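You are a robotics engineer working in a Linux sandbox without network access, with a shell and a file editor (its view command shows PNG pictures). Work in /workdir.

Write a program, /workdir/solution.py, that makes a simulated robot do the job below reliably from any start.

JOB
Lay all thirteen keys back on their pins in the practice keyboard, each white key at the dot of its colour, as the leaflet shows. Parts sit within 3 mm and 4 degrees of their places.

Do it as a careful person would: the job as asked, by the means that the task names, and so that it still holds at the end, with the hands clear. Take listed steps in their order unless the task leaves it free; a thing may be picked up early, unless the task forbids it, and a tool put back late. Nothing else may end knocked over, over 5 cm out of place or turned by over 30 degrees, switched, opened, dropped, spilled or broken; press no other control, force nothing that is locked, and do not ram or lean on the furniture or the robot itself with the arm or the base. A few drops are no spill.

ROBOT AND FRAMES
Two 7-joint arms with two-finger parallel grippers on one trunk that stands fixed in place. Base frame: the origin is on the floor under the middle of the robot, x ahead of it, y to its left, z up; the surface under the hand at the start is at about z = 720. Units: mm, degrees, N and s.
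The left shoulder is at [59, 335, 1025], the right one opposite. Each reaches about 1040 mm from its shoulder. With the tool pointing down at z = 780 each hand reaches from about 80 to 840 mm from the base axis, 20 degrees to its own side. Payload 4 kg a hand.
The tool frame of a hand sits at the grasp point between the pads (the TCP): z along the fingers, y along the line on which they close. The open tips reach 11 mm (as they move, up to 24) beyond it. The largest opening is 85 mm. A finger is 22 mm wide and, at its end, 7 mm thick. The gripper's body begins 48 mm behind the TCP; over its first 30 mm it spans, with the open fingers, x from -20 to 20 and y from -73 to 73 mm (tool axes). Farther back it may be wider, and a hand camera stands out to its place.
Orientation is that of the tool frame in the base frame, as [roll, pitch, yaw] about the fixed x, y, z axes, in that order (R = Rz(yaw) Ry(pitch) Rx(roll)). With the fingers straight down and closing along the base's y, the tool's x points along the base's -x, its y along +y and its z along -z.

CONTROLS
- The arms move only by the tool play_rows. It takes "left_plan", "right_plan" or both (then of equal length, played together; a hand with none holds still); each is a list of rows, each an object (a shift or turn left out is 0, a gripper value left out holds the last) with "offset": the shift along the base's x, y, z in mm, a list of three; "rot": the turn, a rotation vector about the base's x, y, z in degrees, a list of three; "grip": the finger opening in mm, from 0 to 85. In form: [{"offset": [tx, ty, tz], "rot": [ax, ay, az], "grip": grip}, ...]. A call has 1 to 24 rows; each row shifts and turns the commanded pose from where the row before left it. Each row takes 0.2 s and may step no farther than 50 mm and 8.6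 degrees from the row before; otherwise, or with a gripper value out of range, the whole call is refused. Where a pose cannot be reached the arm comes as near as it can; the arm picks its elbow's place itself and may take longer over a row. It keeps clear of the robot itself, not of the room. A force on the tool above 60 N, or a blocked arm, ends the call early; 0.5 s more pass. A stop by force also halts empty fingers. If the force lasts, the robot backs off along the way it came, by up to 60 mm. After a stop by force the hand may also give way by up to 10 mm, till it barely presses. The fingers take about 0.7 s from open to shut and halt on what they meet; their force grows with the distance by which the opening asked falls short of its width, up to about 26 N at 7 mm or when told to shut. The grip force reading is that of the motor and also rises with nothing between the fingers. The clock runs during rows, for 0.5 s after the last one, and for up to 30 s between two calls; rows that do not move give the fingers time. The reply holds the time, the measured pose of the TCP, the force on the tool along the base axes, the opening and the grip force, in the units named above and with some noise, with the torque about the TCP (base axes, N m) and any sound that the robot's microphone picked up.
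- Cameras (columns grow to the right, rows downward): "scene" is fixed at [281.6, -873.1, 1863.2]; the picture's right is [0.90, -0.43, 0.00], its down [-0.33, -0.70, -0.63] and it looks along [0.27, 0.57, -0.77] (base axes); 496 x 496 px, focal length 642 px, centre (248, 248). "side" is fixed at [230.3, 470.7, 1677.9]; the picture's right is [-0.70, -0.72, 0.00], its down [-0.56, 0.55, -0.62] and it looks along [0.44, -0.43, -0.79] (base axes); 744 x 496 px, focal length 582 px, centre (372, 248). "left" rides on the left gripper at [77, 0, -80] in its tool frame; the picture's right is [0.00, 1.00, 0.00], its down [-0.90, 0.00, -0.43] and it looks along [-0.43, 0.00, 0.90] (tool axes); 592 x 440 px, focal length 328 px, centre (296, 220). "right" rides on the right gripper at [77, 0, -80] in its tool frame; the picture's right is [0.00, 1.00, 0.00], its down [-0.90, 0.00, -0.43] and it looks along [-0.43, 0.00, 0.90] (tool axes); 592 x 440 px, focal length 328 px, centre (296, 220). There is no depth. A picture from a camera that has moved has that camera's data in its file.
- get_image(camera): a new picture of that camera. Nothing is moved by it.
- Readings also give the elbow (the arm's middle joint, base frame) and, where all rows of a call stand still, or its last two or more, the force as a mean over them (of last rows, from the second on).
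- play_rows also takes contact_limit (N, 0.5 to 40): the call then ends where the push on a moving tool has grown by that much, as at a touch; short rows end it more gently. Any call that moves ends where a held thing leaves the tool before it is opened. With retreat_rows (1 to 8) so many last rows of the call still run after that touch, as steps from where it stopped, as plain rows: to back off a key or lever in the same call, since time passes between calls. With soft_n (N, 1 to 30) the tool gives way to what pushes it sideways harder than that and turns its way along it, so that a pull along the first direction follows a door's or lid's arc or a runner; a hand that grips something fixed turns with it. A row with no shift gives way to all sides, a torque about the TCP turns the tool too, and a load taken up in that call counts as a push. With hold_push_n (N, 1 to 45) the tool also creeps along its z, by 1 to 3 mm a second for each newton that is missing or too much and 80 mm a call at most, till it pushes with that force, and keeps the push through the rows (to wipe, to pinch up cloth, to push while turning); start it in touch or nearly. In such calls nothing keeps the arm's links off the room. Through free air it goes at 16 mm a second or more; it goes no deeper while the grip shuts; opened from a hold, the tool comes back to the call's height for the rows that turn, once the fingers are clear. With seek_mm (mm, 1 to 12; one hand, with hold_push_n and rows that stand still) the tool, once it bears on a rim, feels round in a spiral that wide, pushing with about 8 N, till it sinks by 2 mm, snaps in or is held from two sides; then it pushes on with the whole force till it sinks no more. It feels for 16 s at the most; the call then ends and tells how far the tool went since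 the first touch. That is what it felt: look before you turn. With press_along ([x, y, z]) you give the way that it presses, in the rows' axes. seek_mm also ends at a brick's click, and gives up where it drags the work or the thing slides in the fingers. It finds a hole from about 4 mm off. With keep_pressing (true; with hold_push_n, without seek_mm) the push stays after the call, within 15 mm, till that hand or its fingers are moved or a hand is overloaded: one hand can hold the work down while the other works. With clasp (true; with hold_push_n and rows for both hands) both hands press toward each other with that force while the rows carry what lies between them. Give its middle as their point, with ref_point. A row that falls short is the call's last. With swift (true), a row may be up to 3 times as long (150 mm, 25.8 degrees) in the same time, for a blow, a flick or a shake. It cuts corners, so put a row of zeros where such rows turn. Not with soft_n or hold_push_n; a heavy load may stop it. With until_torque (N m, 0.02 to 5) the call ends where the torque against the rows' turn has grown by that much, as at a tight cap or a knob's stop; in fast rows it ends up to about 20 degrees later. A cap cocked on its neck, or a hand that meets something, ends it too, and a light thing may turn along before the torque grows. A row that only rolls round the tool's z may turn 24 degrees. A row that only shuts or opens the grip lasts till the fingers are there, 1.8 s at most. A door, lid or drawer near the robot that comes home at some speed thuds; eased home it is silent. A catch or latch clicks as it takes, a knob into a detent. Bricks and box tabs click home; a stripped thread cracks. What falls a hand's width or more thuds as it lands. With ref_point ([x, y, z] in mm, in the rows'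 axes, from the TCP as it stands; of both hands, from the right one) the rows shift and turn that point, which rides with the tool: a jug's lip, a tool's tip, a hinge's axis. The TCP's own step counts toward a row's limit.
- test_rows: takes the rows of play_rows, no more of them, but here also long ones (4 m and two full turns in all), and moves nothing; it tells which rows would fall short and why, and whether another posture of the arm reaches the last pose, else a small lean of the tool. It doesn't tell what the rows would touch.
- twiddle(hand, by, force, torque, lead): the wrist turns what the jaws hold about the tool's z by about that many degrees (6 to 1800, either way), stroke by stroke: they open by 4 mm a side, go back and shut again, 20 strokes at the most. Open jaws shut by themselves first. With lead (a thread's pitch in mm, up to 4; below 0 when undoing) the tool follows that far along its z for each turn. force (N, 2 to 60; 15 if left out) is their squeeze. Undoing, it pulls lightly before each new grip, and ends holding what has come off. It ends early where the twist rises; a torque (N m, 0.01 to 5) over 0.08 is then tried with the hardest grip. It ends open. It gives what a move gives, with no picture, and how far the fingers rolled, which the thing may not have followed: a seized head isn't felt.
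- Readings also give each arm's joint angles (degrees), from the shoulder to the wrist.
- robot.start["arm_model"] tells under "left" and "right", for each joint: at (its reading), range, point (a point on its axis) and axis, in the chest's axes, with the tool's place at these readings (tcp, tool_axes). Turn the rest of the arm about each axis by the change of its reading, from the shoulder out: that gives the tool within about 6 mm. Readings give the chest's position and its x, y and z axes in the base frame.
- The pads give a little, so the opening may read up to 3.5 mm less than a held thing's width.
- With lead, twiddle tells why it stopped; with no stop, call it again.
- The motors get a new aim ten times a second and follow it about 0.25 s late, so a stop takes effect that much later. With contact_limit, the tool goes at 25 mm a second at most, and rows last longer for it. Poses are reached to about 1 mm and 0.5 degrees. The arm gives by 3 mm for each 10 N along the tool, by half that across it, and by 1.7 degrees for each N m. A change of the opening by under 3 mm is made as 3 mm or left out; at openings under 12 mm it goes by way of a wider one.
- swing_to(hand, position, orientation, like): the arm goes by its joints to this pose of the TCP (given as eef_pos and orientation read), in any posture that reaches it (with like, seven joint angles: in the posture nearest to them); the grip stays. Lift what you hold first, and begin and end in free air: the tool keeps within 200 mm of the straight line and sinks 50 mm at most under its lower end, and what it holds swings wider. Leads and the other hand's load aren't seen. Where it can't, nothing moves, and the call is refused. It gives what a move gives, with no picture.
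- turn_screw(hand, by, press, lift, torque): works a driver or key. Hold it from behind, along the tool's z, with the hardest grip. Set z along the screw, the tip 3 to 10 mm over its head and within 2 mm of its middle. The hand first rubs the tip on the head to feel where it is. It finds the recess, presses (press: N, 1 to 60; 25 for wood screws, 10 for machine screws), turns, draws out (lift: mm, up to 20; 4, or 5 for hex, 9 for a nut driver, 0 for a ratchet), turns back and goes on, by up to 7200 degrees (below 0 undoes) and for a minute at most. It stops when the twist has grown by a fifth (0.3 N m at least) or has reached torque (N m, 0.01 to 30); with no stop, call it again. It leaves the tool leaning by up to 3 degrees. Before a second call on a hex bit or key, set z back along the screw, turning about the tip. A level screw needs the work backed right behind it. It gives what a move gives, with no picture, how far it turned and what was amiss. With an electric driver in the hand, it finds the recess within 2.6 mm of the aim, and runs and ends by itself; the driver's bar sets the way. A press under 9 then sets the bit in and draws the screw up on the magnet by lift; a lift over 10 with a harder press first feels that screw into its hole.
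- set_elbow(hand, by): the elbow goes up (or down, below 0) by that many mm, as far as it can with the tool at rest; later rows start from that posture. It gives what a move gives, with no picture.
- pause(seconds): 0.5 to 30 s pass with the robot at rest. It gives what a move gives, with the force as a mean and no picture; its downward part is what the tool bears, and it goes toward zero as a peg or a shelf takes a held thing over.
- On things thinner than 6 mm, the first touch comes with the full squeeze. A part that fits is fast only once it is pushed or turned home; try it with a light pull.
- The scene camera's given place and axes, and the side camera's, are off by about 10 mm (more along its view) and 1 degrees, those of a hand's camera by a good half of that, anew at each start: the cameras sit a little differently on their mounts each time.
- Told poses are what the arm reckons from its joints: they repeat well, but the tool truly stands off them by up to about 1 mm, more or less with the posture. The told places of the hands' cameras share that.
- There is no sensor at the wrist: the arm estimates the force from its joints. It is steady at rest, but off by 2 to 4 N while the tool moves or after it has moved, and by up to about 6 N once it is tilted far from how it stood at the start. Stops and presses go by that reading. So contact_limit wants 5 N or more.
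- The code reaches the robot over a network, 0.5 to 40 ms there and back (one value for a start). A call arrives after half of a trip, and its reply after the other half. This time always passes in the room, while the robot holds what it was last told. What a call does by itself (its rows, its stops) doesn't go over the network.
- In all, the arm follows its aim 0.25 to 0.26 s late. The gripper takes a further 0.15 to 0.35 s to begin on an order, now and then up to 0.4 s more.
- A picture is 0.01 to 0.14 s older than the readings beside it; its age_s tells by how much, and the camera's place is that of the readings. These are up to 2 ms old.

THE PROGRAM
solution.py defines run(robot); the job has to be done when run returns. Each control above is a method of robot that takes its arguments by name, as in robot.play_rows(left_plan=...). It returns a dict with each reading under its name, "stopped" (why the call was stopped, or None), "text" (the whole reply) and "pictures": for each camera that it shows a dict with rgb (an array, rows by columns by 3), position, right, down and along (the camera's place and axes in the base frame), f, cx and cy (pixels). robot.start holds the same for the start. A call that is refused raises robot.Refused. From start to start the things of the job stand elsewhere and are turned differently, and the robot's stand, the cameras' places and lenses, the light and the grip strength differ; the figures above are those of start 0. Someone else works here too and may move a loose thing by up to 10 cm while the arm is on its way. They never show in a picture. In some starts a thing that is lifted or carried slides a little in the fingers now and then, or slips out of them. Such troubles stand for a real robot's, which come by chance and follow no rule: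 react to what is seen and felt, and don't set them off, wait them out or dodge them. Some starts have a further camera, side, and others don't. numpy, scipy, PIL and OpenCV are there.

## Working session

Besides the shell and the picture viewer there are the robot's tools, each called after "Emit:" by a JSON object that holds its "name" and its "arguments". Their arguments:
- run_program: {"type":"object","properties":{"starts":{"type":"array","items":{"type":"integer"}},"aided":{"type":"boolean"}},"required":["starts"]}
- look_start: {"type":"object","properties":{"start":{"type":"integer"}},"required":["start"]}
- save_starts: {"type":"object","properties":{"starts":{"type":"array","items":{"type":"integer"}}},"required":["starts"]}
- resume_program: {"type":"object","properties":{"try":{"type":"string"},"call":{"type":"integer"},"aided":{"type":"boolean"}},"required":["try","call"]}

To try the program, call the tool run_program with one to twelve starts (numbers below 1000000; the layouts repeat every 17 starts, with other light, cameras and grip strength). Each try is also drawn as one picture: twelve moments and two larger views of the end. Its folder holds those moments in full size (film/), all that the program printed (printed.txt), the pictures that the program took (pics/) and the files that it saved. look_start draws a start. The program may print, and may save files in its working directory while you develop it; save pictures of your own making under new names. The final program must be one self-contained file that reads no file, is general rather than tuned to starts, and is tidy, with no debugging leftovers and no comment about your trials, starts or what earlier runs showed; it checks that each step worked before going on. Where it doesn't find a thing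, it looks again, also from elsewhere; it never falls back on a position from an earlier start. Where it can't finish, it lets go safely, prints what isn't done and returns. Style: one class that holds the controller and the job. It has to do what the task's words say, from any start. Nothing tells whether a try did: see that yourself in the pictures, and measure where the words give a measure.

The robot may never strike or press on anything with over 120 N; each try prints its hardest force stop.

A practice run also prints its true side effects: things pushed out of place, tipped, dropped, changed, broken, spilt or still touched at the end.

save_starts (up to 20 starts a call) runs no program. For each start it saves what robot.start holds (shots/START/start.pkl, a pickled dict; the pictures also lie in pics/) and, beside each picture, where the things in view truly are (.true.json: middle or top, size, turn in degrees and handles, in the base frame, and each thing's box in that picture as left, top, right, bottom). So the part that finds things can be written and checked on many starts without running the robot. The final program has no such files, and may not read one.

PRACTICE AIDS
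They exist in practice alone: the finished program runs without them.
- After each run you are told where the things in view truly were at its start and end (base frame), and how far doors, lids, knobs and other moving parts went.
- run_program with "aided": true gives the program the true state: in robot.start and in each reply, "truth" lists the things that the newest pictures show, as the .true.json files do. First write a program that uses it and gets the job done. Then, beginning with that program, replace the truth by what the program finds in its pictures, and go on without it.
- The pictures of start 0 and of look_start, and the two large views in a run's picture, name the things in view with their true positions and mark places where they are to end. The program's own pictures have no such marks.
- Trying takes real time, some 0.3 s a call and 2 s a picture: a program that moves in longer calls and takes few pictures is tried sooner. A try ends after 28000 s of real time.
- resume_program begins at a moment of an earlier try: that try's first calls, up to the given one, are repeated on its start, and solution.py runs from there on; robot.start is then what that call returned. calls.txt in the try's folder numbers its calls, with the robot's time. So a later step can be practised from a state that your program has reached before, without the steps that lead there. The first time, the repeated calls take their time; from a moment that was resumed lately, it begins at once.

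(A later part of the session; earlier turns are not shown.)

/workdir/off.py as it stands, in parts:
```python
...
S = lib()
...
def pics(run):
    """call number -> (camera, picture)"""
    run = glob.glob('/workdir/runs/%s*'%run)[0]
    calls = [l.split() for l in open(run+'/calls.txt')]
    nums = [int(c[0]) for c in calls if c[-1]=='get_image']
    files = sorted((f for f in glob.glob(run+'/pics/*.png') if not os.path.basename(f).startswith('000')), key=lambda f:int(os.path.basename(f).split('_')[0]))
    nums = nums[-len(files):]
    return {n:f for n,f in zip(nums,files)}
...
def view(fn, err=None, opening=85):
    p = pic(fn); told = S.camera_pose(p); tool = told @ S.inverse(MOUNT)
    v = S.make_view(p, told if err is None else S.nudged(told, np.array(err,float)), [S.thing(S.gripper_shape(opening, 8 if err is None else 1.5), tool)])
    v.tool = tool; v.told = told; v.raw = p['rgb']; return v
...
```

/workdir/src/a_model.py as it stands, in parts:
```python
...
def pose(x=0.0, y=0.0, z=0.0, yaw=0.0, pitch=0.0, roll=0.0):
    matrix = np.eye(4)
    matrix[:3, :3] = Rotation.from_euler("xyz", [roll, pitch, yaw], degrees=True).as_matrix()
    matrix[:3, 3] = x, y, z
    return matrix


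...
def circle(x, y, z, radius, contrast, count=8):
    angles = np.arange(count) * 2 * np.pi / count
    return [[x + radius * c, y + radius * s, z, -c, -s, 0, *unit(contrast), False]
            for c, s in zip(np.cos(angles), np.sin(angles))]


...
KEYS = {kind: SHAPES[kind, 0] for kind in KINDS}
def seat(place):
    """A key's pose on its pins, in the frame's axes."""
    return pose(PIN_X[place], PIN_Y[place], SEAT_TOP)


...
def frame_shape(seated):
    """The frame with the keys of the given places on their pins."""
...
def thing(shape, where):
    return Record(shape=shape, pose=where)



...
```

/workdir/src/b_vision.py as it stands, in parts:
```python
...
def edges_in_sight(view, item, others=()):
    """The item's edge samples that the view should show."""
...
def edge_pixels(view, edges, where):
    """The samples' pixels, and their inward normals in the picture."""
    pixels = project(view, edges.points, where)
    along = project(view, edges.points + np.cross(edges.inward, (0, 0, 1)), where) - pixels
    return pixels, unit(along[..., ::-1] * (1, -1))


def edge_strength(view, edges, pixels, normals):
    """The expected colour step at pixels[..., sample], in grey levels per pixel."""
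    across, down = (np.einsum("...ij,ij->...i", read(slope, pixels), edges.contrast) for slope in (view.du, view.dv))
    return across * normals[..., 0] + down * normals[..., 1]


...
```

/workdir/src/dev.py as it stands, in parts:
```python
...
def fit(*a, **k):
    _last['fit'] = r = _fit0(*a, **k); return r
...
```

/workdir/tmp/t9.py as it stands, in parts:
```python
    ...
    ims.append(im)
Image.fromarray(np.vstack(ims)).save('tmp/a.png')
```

```bash
cd /workdir && cut -c1-250 runs/012_start32/dev.txt | grep -v -e check_hold -e on_pins -e 'frame_in.*-> <' | sed -n 1,140p
```

```text
#2 t8 swing(left, <396.1 438.9 1003.1|180.0 -10.0 15.0>) -> True 
#4 t17 swing(right, <396.1 -438.9 1003.1|180.0 -10.0 -15.0>) -> True 
#8 t22 locate_frame(right, [ 522. -416.  720.]) -> True <513.6 -410.2 720.0|0.0 0.0 -38.4>
#13 t30 move(right, <482.8 -424.3 850.0|180.0 -25.0 25.0>) -> False at <466.1 -395.0 850.1|180.0 -38.1 1.8> q=[-56.6, 37.8, -53.1, 144.9, -30.7, -32.5, 54.1] F=[0.8, -1.3, 0.3]
   REFUSED swing_to it found no way there; nothing moved
#14 t32 swing(right, <444.8 -397.7 910.0|180.0 -45.0 -10.0>) -> False 
#15 t33 move(right, <466.2 -394.9 910.0|180.0 -38.1 1.8>) -> False at <461.3 -394.5 893.5|179.9 -40.2 -1.6> q=[-60.3, 27.2, -57.3, 145.2, -34.0, -26.4, 49.5] F=[-0.7, -0.9, -0.7]
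   REFUSED swing_to it found no way there; nothing moved
#16 t34 swing(right, <444.8 -397.7 910.0|180.0 -45.0 -10.0>) -> False 
#17 t36 move(right, <444.8 -397.7 813.0|180.0 -45.0 -10.0>) -> False at <460.3 -395.5 898.3|-179.8 -40.4 -2.6> q=[-70.4, 46.9, -85.0, 145.0, -62.6, -48.6, 78.8] F=[-0.7, -0.6, -0.5]
#17 t36 travel(right, <444.8 -397.7 813.0|180.0 -45.0 -10.0>) -> False 
#21 t49 swing(right, <490.0 -386.1 910.0|180.0 -25.0 -45.0>) -> True 
#25 t54 calibrate(right) -> True [ 6.57  4.12 -6.19  0.42  0.16 -0.55] <511.4 -416.9 720.0|0.0 0.0 -37.8>
#27 t58 search_at([ 675.19 -206.5   720.  ]) -> None missing ['low C', 'D', 'F', 'black', 'black', 'A', 'black', 'high C']; E/0(633,-316,-43) G/0(738,-214,-41) black/0(751,-165,-36) black/0(684,-298,-39) B/0(705,-252,-41)
#29 t63 search_at([799.46 -49.79 720.  ]) -> None missing ['D', 'F', 'black', 'A', 'black', 'high C']; E/0(633,-316,-43) G/0(738,-214,-41) low C/0(806,-131,-36) black/0(751,-165,-36) black/0(684,-298,-39) black/0(890,-98,-36) B/0(705,-252,-41)
#32 t71 search_at([ 314.82 -660.96  720.  ]) -> None missing ['F', 'A']; E/0(633,-316,-43) G/0(738,-214,-41) low C/0(806,-131,-36) high C/0(385,-646,-38) D/0(349,-674,-39) black/0(751,-165,-36) black/0(684,-298,-39) black/0(326,-703,-40) black/0(890,
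#34 t77 search_at([ 376.95 -582.6   720.  ]) -> None missing ['F']; black/0(425,-617,-33) A/0(452,-561,-42) E/0(633,-316,-43) G/0(738,-214,-41) low C/0(806,-131,-36) high C/0(385,-646,-38) D/0(349,-674,-39) black/0(751,-165,-36) black/0(684,-298,-39)
#36 t85 search_at([ 234.04 -762.82  720.  ]) -> None missing []; black/0(425,-617,-33) A/0(452,-561,-42) E/0(633,-316,-43) G/0(738,-214,-41) low C/0(806,-131,-36) high C/0(385,-646,-38) D/0(349,-674,-39) black/0(751,-165,-36) black/0(684,-298,-39) bl
#36 t85 survey() -> None missing []; black/0(425,-617,-33) A/0(452,-561,-42) E/0(633,-316,-43) G/0(738,-214,-41) low C/0(806,-131,-36) high C/0(385,-646,-38) D/0(349,-674,-39) black/0(751,-165,-36) black/0(684,-298,-39) black/0(326,-703,-40) black/0(
#36 t85 next_action() -> [lay{'place': 0} low C/0<819.7 -135.7 720.0|-0.0 0.0 -36.1> s=1.00 n=115 plan(right c=5.9 tip=[-16.   0.   8.] 180.0 -30.0 0.0>)] 
   STOP #41 stopped in row 8 (right hand): the force on the tool changed by as much as was asked; the 
#41 t102 move(right, <796.5 -120.0 748.9|180.0 -30.0 -36.1>) -> False at <798.0 -118.6 765.1|179.9 -30.2 -36.0> q=[20.1, 72.4, -20.0, 43.1, 53.8, 60.7, -85.7] F=[-0.5, 0.3, 0.7]
#43 t104 take(low C/0<818.9 -136.3 720.0|-0.0 0.0 -36.1> s=1.00 n=115, plan(right c=5.9 tip=[-16.   0.   8.] 180.0 -30.0 0.0>)) -> False s=1.00 n=111 w=24.8 q=[19.9, 68.5, -20.6, 42.7, 51.9, 64.1, -82.8]
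#43 t104 lay(low C/0<818.9 -136.3 720.0|-0.0 0.0 -36.1> s=1.00 n=115, plan(right c=5.9 tip=[-16.   0.   8.] 180.0 -30.0 0.0>)) -> False 
#45 t108 search_at([ 796.9 -119.3  814.1]) -> None missing []; black/0(425,-617,-33) low C/0(836,-181,-36) G/0(738,-214,-41) A/0(452,-561,-42) E/0(633,-316,-43) high C/0(385,-646,-38) D/0(349,-674,-39) black/0(751,-165,-36) black/0(684,-298,-39) blac
#45 t108 next_action() -> [lay{'place': 0} low C/0<850.6 -185.4 720.0|-0.0 0.0 -35.7> s=1.00 n=123 plan(right c=6.9 tip=[-16.   0.   8.] 180.0 -30.0 0.0>)] 
#50 t120 take(low C/0<849.4 -185.8 720.0|-0.0 0.0 -35.7> s=1.00 n=123, plan(right c=6.9 tip=[-16.   0.   8.] 180.0 -30.0 0.0>)) -> True s=1.00 n=111 w=12.9 q=[15.4, 74.5, -19.6, 41.1, 53.0, 57.5, -80.6]
#56 t130 lower_onto_pins(right, 0) -> True 
#61 t140 swing(right, <451.4 -389.7 943.9|180.0 -25.0 -8.7>) -> True 
#63 t142 sits(view63, 0) -> True s=1.00 n=105 [-0.05 -0.17  0.13  0.14 -0.06  0.05]
#63 t142 inspect([0]) -> True 
#63 t142 lay(low C/0<849.4 -185.8 720.0|-0.0 0.0 -35.7> s=1.00 n=123, plan(right c=6.9 tip=[-16.   0.   8.] 180.0 -30.0 0.0>)) -> True 
#63 t142 next_action() -> [lay{'place': 1} black/0<898.2 -104.3 720.0|-0.0 -0.0 -36.4> s=1.00 n=79 plan(left c=67.0 tip=[-47.   0.  10.] 180.0 -40.0 0.0>)] 
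#75 t164 calibrate(left) -> True [-4.05 -1.5  -7.75  0.06  0.77 -0.25] <511.8 -416.7 720.0|-0.0 -0.0 -38.0>
#80 t176 take(black/0<898.0 -104.1 720.0|-0.0 -0.0 -36.7> s=1.00 n=79, plan(left c=67.0 tip=[-47.   0.  10.] 180.0 -40.0 0.0>)) -> True s=1.00 n=91 w=11.8 q=[13.5, 80.3, -38.2, 40.4, 44.8, 28.1, -5.1]
#86 t185 lower_onto_pins(left, 1) -> True 
#92 t199 sits(view92, 1) -> True s=1.00 n=74 [-0.65 -0.04 -0.44 -0.11 -0.29  0.1 ]
#92 t199 inspect([1]) -> True 
#92 t199 lay(black/0<898.0 -104.1 720.0|-0.0 -0.0 -36.7> s=1.00 n=79, plan(left c=67.0 tip=[-47.   0.  10.] 180.0 -40.0 0.0>)) -> True 
#92 t199 next_action() -> [lay{'place': 2} D/0<359.5 -682.9 720.0|-0.0 -0.0 -39.0> s=1.00 n=123 plan(right c=19.1 tip=[48.  0.  6.] 180.0 -15.0 0.0>)] 
#97 t210 take(D/0<359.0 -683.3 720.0|-0.0 0.0 -39.0> s=1.00 n=123, plan(right c=19.1 tip=[48.  0.  6.] 180.0 -15.0 0.0>)) -> True s=1.00 n=95 w=12.9 q=[-50.2, 43.4, 0.9, 110.9, -18.5, 11.5, 29.5]
#103 t220 lower_onto_pins(right, 2) -> True 
#107 t226 sits(view107, 2) -> True s=0.99 n=111 [ 0.31  0.07  0.54 -0.18 -0.11 -0.24]
#107 t226 inspect([2]) -> True 
#107 t226 lay(D/0<359.0 -683.3 720.0|-0.0 0.0 -39.0> s=1.00 n=123, plan(right c=19.1 tip=[48.  0.  6.] 180.0 -15.0 0.0>)) -> True 
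#107 t226 next_action() -> [lay{'place': 3} black/0<758.8 -170.9 720.0|-0.0 -0.0 -36.0> s=1.00 n=79 plan(right c=17.5 tip=[27.  0.  6.] 180.0 -15.0 0.0>)] 
#112 t237 take(black/0<758.1 -171.7 720.0|-0.0 -0.0 -36.2> s=1.00 n=79, plan(right c=17.5 tip=[27.  0.  6.] 180.0 -15.0 0.0>)) -> True s=1.00 n=88 w=11.8 q=[24.5, 69.7, 24.2, 46.2, -12.5, 57.1, -47.8]
#118 t246 lower_onto_pins(right, 3) -> True 
#122 t252 sits(view122, 3) -> True s=1.00 n=75 [ 0.5   0.44  0.65 -0.2   0.19 -0.48]
#122 t252 inspect([3]) -> True 
#122 t252 lay(black/0<758.1 -171.7 720.0|-0.0 -0.0 -36.2> s=1.00 n=79, plan(right c=17.5 tip=[27.  0.  6.] 180.0 -15.0 0.0>)) -> True 
#122 t252 next_action() -> [lay{'place': 4} E/0<640.0 -328.9 720.0|-0.0 -0.0 -43.0> s=1.00 n=115 plan(right c=23.8 tip=[48.  0. 12.] 180.0 -10.0 0.0>)] 
#127 t264 take(E/0<638.9 -328.9 720.0|-0.0 0.0 -42.9> s=1.00 n=115, plan(right c=23.8 tip=[48.  0. 12.] 180.0 -10.0 0.0>)) -> True s=1.00 n=115 w=12.9 q=[10.9, 54.7, 18.9, 79.2, -12.9, 40.9, -34.2]
#133 t271 lower_onto_pins(right, 4) -> True 
#137 t277 sits(view137, 4) -> True s=1.00 n=112 [ 0.33 -0.06  0.54 -0.15 -0.05 -0.17]
#137 t277 inspect([4]) -> True 
#137 t277 lay(E/0<638.9 -328.9 720.0|-0.0 0.0 -42.9> s=1.00 n=115, plan(right c=23.8 tip=[48.  0. 12.] 180.0 -10.0 0.0>)) -> True 
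#137 t277 next_action() -> [lay{'place': 5} F/0<378.5 -807.0 720.0|-0.0 0.0 -40.4> s=1.00 n=111 plan(right c=19.1 tip=[48.  0.  6.] 180.0 -15.0 0.0>)] 
#142 t290 take(F/0<377.9 -807.8 720.0|-0.0 0.0 -40.4> s=1.00 n=111, plan(right c=19.1 tip=[48.  0.  6.] 180.0 -15.0 0.0>)) -> True s=1.00 n=95 w=11.8 q=[-49.7, 52.3, 13.6, 87.4, -30.9, 30.0, 41.8]
#148 t300 lower_onto_pins(right, 5) -> True 
#152 t306 sits(view152, 5) -> True s=1.00 n=113 [ 0.23 -0.12  0.47 -0.2  -0.11 -0.18]
#152 t306 inspect([5]) -> True 
#152 t306 lay(F/0<377.9 -807.8 720.0|-0.0 0.0 -40.4> s=1.00 n=111, plan(right c=19.1 tip=[48.  0.  6.] 180.0 -15.0 0.0>)) -> True 
#152 t306 next_action() -> [lay{'place': 6} black/0<692.3 -303.8 720.0|-0.0 0.0 -38.9> s=1.00 n=79 plan(right c=16.8 tip=[19.  0.  6.] 180.0 -15.0 0.0>)] 
#157 t317 take(black/0<691.1 -304.3 720.0|-0.0 -0.0 -39.0> s=1.00 n=79, plan(right c=16.8 tip=[19.  0.  6.] 180.0 -15.0 0.0>)) -> True s=1.00 n=88 w=11.8 q=[22.6, 59.1, 31.1, 76.8, -24.4, 39.6, -29.4]
#163 t325 lower_onto_pins(right, 6) -> True 
#167 t331 sits(view167, 6) -> True s=0.99 n=77 [ 0.42  0.55  0.74 -0.21  0.15 -1.03]
#167 t331 inspect([6]) -> True 
#167 t331 lay(black/0<691.1 -304.3 720.0|-0.0 -0.0 -39.0> s=1.00 n=79, plan(right c=16.8 tip=[19.  0.  6.] 180.0 -15.0 0.0>)) -> True 
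#167 t331 next_action() -> [lay{'place': 7} G/0<749.8 -222.1 720.0|-0.0 0.0 -41.0> s=1.00 n=115 plan(right c=19.1 tip=[48.  0.  6.] 180.0 -15.0 0.0>)] 
#172 t343 take(G/0<748.6 -222.3 720.0|-0.0 0.0 -41.0> s=1.00 n=115, plan(right c=19.1 tip=[48.  0.  6.] 180.0 -15.0 0.0>)) -> True s=1.00 n=95 w=11.8 q=[22.0, 69.7, 31.3, 48.6, -20.6, 56.8, -43.6]
#178 t352 lower_onto_pins(right, 7) -> True 
#182 t358 sits(view182, 7) -> True s=1.00 n=120 [ 0.53 -0.31  0.24 -0.05 -0.03 -0.03]
#182 t358 inspect([7]) -> True 
#182 t358 lay(G/0<748.6 -222.3 720.0|-0.0 0.0 -41.0> s=1.00 n=115, plan(right c=19.1 tip=[48.  0.  6.] 180.0 -15.0 0.0>)) -> True 
#182 t358 next_action() -> [lay{'place': 8} black/0<433.3 -621.9 720.0|0.0 -0.0 -32.5> s=1.00 n=91 plan(right c=17.5 tip=[27.  0.  6.] 180.0 -15.0 0.0>)] 
#187 t370 take(black/0<432.9 -622.3 720.0|-0.0 -0.0 -32.5> s=1.00 n=91, plan(right c=17.5 tip=[27.  0.  6.] 180.0 -15.0 0.0>)) -> True s=1.00 n=88 w=11.8 q=[-33.7, 42.7, 7.8, 113.1, -37.0, 11.7, 41.9]
#193 t378 lower_onto_pins(right, 8) -> True 
#197 t384 sits(view197, 8) -> True s=0.81 n=76 [ 0.55  0.08  0.42 -0.1   0.13 -0.25]
#197 t384 inspect([8]) -> True 
#197 t384 lay(black/0<432.9 -622.3 720.0|-0.0 -0.0 -32.5> s=1.00 n=91, plan(right c=17.5 tip=[27.  0.  6.] 180.0 -15.0 0.0>)) -> True 
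#197 t384 next_action() -> [lay{'place': 9} A/0<461.2 -571.3 720.0|0.0 -0.0 -41.6> s=1.00 n=115 plan(right c=19.1 tip=[48.  0.  6.] 180.0 -15.0 0.0>)] 
#202 t395 take(A/0<461.0 -572.2 720.0|0.0 -0.0 -41.6> s=1.00 n=115, plan(right c=19.1 tip=[48.  0.  6.] 180.0 -15.0 0.0>)) -> True s=1.00 n=96 w=11.8 q=[-16.9, 44.8, 19.6, 110.4, -42.3, 15.4, 27.5]
#208 t403 lower_onto_pins(right, 9) -> True 
#212 t409 sits(view212, 9) -> True s=1.00 n=113 [ 0.42 -0.17  0.56 -0.13 -0.03  0.04]
#212 t409 inspect([9]) -> True 
#212 t409 lay(A/0<461.0 -572.2 720.0|0.0 -0.0 -41.6> s=1.00 n=115, plan(right c=19.1 tip=[48.  0.  6.] 180.0 -15.0 0.0>)) -> True 
#212 t409 next_action() -> [lay{'place': 10} black/0<334.0 -709.0 720.0|-0.0 -0.0 -39.7> s=1.00 n=79 plan(right c=17.5 tip=[27.  0.  6.] 180.0 -15.0 0.0>)] 
#217 t421 take(black/0<333.0 -709.1 720.0|0.0 -0.0 -39.8> s=1.00 n=79, plan(right c=17.5 tip=[27.  0.  6.] 180.0 -15.0 0.0>)) -> True s=1.00 n=88 w=11.8 q=[-42.8, 43.5, 19.7, 114.4, -64.0, 19.6, 76.3]
#223 t429 lower_onto_pins(right, 10) -> True 
#227 t436 sits(view227, 10) -> False s=0.74 n=76 [ 0.27  0.03  0.5  -0.11 -0.   -0.11]
#229 t437 sits(view229, 10) -> False s=0.63 n=88 [ 0.42  0.13  0.27 -0.14 -0.09 -0.24]
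#229 t437 inspect([10]) -> False 
#229 t437 lay(black/0<333.0 -709.1 720.0|0.0 -0.0 -39.8> s=1.00 n=79, plan(right c=17.5 tip=[27.  0.  6.] 180.0 -15.0 0.0>)) -> False 
#231 t441 search_at([ 427.7 -418.6  903.5]) -> None missing ['black']; high C/0(385,-646,-38) B/0(705,-252,-41)
   fallen [233, 235, 237]: black/2<522.7 -496.2 732.5|-2.3 -0.7 -36.7> s=0.65 n=91 -> black/2<518.6 -484.1 750.0|4.8 3.6 -38.0> s=0.48 n=90 merit 0.48
#237 t459 search_at([ 508.47 -316.74  903.5 ]) -> None missing ['black']; high C/0(385,-646,-38) B/0(705,-252,-41)
#239 t464 search_at([ 346.93 -520.46  903.5 ]) -> None missing ['black']; high C/0(385,-646,-38) B/0(705,-252,-41)
#242 t475 swing(right, <442.0 -461.6 983.9|180.0 -25.0 -19.1>) -> True 
   fallen [244, 246, 248]: black/2<519.9 -485.6 739.5|0.4 -2.7 -38.8> s=0.86 n=94 -> black/2<517.4 -484.6 749.8|0.7 3.3 -38.1> s=0.61 n=92 merit 0.61
#248 t487 search_at([ 513.89 -486.95  903.5 ]) -> None missing ['black']; high C/0(385,-646,-38) B/0(705,-252,-41)
#250 t491 search_at([ 341.51 -350.25  903.5 ]) -> None missing ['black']; high C/0(385,-646,-38) B/0(705,-252,-41)
#252 t497 search_at([ 675.19 -206.5   720.  ]) -> None missing ['black']; high C/0(385,-646,-38) B/0(705,-252,-41)
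#254 t501 search_at([799.46 -49.79 720.  ]) -> None missing ['black']; high C/0(385,-646,-38) B/0(705,-252,-41)
   fallen [257, 259, 261]: black/2<511.5 -474.1 716.7|-2.0 -4.4 -38.3> s=0.56 n=89 -> black/2<528.1 -463.7 703.5|3.7 1.7 -38.9> s=0.18 n=93 merit 0.18
#261 t516 search_at([ 314.82 -660.96  720.  ]) -> None missing ['black']; high C/0(385,-646,-38) B/0(705,-252,-41)
   fallen [263, 265, 267]: black/0<516.7 -485.3 746.0|-2.2 -0.2 -37.8> s=1.00 n=79 -> black/0<517.2 -485.6 746.1|-1.8 0.0 -37.6> s=0.80 n=78 merit 0.80
#267 t528 search_at([ 376.95 -582.6   720.  ]) -> None missing []; high C/0(385,-646,-38) B/0(705,-252,-41) black/0(510,-479,-38)
#267 t528 survey() -> None missing []; high C/0(385,-646,-38) B/0(705,-252,-41) black/0(510,-479,-38)
#267 t528 next_action() -> [lay{'place': 11} B/0<711.8 -265.3 720.0|-0.0 -0.0 -41.4> s=1.00 n=115 plan(right c=14.4 tip=[48.  0.  6.] 180.0 -15.0 0.0>)] 
#272 t569 take(B/0<711.0 -266.2 720.0|-0.0 0.0 -41.3> s=1.00 n=115, plan(right c=14.4 tip=[48.  0.  6.] 180.0 -15.0 0.0>)) -> True s=1.00 n=95 w=11.8 q=[10.1, 61.4, 4.6, 63.2, 10.3, 46.1, -55.9]
#278 t578 lower_onto_pins(right, 11) -> True 
#282 t585 sits(view282, 11) -> True s=0.96 n=111 [ 0.34 -0.4   0.32 -0.07 -0.01  0.18]
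#282 t585 inspect([11]) -> True 
#282 t585 lay(B/0<711.0 -266.2 720.0|-0.0 0.0 -41.3> s=1.00 n=115, plan(right c=14.4 tip=[48.  0.  6.] 180.0 -15.0 0.0>)) -> True 
#282 t585 next_action() -> [lay{'place': 12} high C/0<395.9 -654.9 720.0|0.0 -0.0 -37.9> s=1.00 n=115 plan(right c=18.5 tip=[40.  0.  6.] 180.0 -15.0 0.0>)] 
#287 t625 take(high C/0<395.6 -655.4 720.0|0.0 0.0 -37.9> s=1.00 n=115, plan(right c=18.5 tip=[40.  0.  6.] 180.0 -15.0 0.0>)) -> True s=1.00 n=100 w=22.6 q=[-47.7, 43.4, -4.0, 111.6, 5.1, 10.2, 2.4]
#293 t633 lower_onto_pins(right, 12) -> True 
#297 t638 sits(view297, 12) -> True s=1.00 n=109 [ 0.2  -0.08  0.05  0.06 -0.07  0.09]
#297 t638 inspect([12]) -> True 
#297 t638 lay(high C/0<395.6 -655.4 720.0|0.0 0.0 -37.9> s=1.00 n=115, plan(right c=18.5 tip=[40.  0.  6.] 180.0 -15.0 0.0>)) -> True 
#297 t638 next_action() -> None 
#299 t670 frame_in(view299, <671.8 -277.1 720.0|0.0 0.0 -39.0>) -> None s=0.11 n=326
#299 t670 frame_in(view299, <671.8 -277.1 720.0|0.0 0.0 141.0>) -> None s=0.13 n=364
#299 t670 locate_frame(right, [ 511.76 -417.08  720.  ]) -> False <511.8 -417.1 720.0|-0.0 0.0 -37.7>
#304 t681 frame_in(view304, <1092.0 120.0 720.0|0.0 0.0 -30.0>) -> None s=0.07 n=59
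#304 t681 frame_in(view304, <1092.0 120.0 720.0|0.0 0.0 150.0>) -> None s=0.46 n=103
#304 t681 locate_frame(left, [680.   0.   0.]) -> False None
#307 t690 frame_in(view307, <688.3 -255.4 720.0|0.0 0.0 51.0>) -> None s=0.10 n=556
#307 t690 frame_in(view307, <688.3 -255.4 720.0|0.0 0.0 -129.0>) -> None s=0.17 n=539
#309 t693 frame_in(view309, <472.3 -419.4 720.0|0.0 0.0 -129.0>) -> None s=0.21 n=101
#309 t693 frame_in(view309, <472.3 -419.4 720.0|0.0 0.0 51.0>) -> None s=0.21 n=203
#309 t693 locate_frame(right, [ 616.29 -287.38    0.  ]) -> False None
#312 t701 frame_in(view312, <304.3 127.4 720.0|0.0 0.0 153.0>) -> None s=0.00 n=0
#312 t701 frame_in(view312, <304.3 127.4 720.0|0.0 0.0 -27.0>) -> None s=0.00 n=0
#312 t701 locate_frame(left, [616.29 287.38   0.  ]) -> False None
#315 t708 frame_in(view315, <409.1 -636.9 720.0|0.0 0.0 -126.0>) -> None s=0.13 n=511
#315 t708 frame_in(view315, <409.1 -636.9 720.0|0.0 0.0 54.0>) -> None s=0.15 n=514
#315 t708 locate_frame(right, [ 437.1  -520.91    0.  ]) -> False None
#318 t714 frame_in(view318, <253.1 204.9 720.0|0.0 0.0 -177.0>) -> None s=0.00 n=0
```

View /workdir/runs/012_start32/film.png

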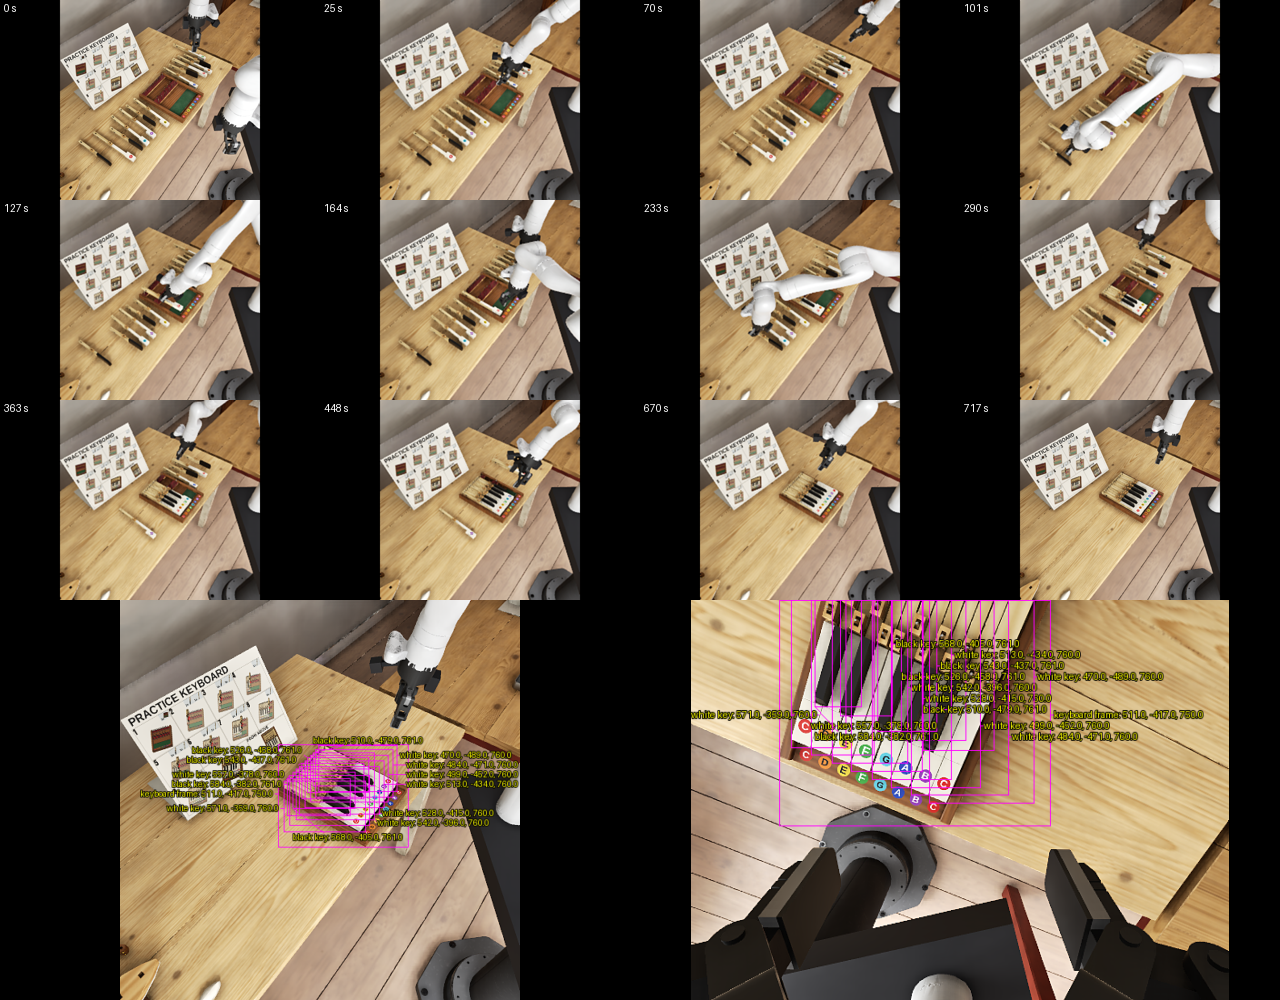

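```bash
cd /workdir && cut -c1-250 runs/012_start19/dev.txt | grep -A22 '^#13[0-9].*next_action' | tail -22; grep -h 'sits(' runs/01[12]*/dev.txt | sed 's/.*sits(view[0-9]*, \([0-9]*\)).*s=\([0-9.]*\).*/\1 \2/' | sort -k2 -n | head -30 | tr '\n' ';'; for r in runs/01[12]*; do grep -h 'check_hold' $r/dev.txt | sed 's/.*s=\([0-9.]*\).*/\1/' | sort -n | head -8 | tr '\n' ' '; echo; done
python3 - <<'EOF'
from off import *
P=pics('012_start32'); err=[6.57,4.12,-6.19,0.42,0.16,-0.55]
fr=S.pose(511.6,-417,720,-37.8); ims=[]
for n in (227,229):
    v=view(P[n],err)
    around=S.thing(S.frame_shape(tuple(range(10))),fr)
    k=S.fit([v],S.thing(S.KEYS['black'],fr@S.seat(10)),(0.7,0.7,2,0.5,1.5,0.7),[around])
    im=cv2.resize(v.raw,None,fx=4,fy=4,interpolation=cv2.INTER_CUBIC)
    e=S.edges_in_sight(v,k,[around]); px,nr=S.edge_pixels(v,e,k.pose)
    for p,s in zip(px,S.edge_strength(v,e,px,nr)):
        cv2.circle(im,tuple(int(x) for x in (p+.5)*4),2,(0,255,0) if s>4 else (255,255,0) if s>0 else (255,0,255),-1)
    c=(px.mean(0)*4).astype(int); ims.append(im[max(c[1]-500,0):,max(c[0]-300,0):][:1000,:600])
Image.fromarray(np.hstack(ims)).save('tmp/a.png')
EOF
```

```text
#142 t265 take(G/0<256.0 720.3 720.0|0.0 -0.0 45.8> s=1.00 n=115, plan(left c=19.1 tip=[48.  0.  6.] 180.0 -15.0 0.0>)) -> False s=1.00 n=95 w=23.9 q=[-56.7, 35.3, 11.8, 114.9, -36.6, 19.9, 53.1]
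#142 t265 lay(G/0<256.0 720.3 720.0|0.0 -0.0 45.8> s=1.00 n=115, plan(left c=19.1 tip=[48.  0.  6.] 180.0 -15.0 0.0>)) -> False 
#144 t267 search_at([285.  750.3 798.6]) -> None missing []; G/0(195,734,42) high C/0(699,378,50) black/0(659,400,48) black/0(750,289,46) A/0(571,378,45) B/0(295,682,43)
#144 t267 next_action() -> [lay{'place': 7} G/0<204.1 744.3 720.0|0.0 -0.0 41.8> s=1.00 n=115 plan(left c=19.9 tip=[52.  0.  6.] 180.0 -15.0 0.0>)] 
#149 t278 take(G/0<204.0 744.6 720.0|0.0 -0.0 41.8> s=1.00 n=115, plan(left c=19.9 tip=[52.  0.  6.] 180.0 -15.0 0.0>)) -> True s=1.00 n=93 w=12.2 q=[-70.8, 42.3, 3.2, 114.4, -43.4, 13.9, 72.5]
   STOP #150 stopped in row 4 (left hand): the held thing left the tool; the commanded pose is now the 
#150 t279 move(left, <238.2 775.2 830.5|-179.9 -15.0 41.9>) -> False at <238.3 775.2 811.1|-179.9 -15.0 41.9> q=[-64.3, 34.4, 12.6, 112.9, -37.4, 25.0, 65.0] F=[0.2, -0.2, -1.1]
#150 t279 lower_onto_pins(left, 7) -> False 
#150 t279 lay(G/0<204.0 744.6 720.0|0.0 -0.0 41.8> s=1.00 n=115, plan(left c=19.9 tip=[52.  0.  6.] 180.0 -15.0 0.0>)) -> False 
#152 t282 search_at([238.3 775.2 811.1]) -> None missing []; high C/0(699,378,50) black/0(659,400,48) black/0(750,289,46) A/0(571,378,45) G/0(196,734,41) B/0(295,682,43)
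#152 t282 next_action() -> [lay{'place': 7} G/0<205.2 744.6 720.0|0.0 -0.0 41.4> s=1.00 n=115 plan(left c=19.7 tip=[48.  0.  6.] 180.0 -15.0 0.0>)] 
#157 t293 take(G/0<205.0 745.0 720.0|0.0 -0.0 41.5> s=1.00 n=115, plan(left c=19.7 tip=[48.  0.  6.] 180.0 -15.0 0.0>)) -> True s=1.00 n=95 w=12.2 q=[-72.9, 42.2, 0.9, 114.7, -40.0, 13.4, 70.2]
#160 t298 check_hold(left, view160) -> True s=0.88 n=51 w=12.2 F=[-0.3, 0.1, -1.2] <41.9 0.1 27.7|-180.0 -15.0 0.2>
#160 t298 frame_in(view160, <490.6 521.0 720.0|-0.0 0.0 41.8>) -> <490.4 521.5 720.1|-0.1 0.0 41.8> s=0.95 n=189
#163 t302 check_hold(left, view163) -> True s=1.00 n=51 w=12.2 F=[-0.4, -0.2, -0.8] <41.8 0.1 27.5|-180.0 -14.9 0.3>
#163 t302 on_pins(7, <515.6 531.5 763.4|0.2 -0.2 41.9>) -> True 
#163 t302 lower_onto_pins(left, 7) -> True 
#167 t308 frame_in(view167, <490.4 521.5 720.0|0.0 0.0 41.8>) -> <490.5 520.8 720.0|-0.0 0.0 41.8> s=0.93 n=489
#167 t308 sits(view167, 7) -> True s=1.00 n=120 [-0.17 -0.12  0.42 -0.22  0.21  0.04]
#167 t308 inspect([7]) -> True 
#167 t308 lay(G/0<205.0 745.0 720.0|0.0 -0.0 41.5> s=1.00 n=115, plan(left c=19.7 tip=[48.  0.  6.] 180.0 -15.0 0.0>)) -> True 
#167 t308 next_action() -> [lay{'place': 8} black/0<665.9 407.7 720.0|0.0 -0.0 48.2> s=1.00 n=79 plan(left c=17.5 tip=[27.  0.  6.] 180.0 -15.0 0.0>)] 
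10 0.63;6 0.69;6 0.71;6 0.73;10 0.74;10 0.78;6 0.78;8 0.81;10 0.82;8 0.85;10 0.88;6 0.88;8 0.88;9 0.88;6 0.90;9 0.91;4 0.92;10 0.94;4 0.95;9 0.95;11 0.96;6 0.96;8 0.96;1 0.97;8 0.97;8 0.97;0 0.98;10 0.98;11 0.98;12 0.98;0.78 0.80 0.81 0.85 0.90 0.91 0.91 0.92 
0.76 0.81 0.81 0.81 0.81 0.82 0.82 0.86 
0.72 0.78 0.81 0.84 0.86 0.87 0.90 0.91 
0.83 0.83 0.84 0.88 0.90 0.92 0.93 0.93 
0.83 0.86 0.87 0.88 0.89 0.92 0.93 0.95 
```

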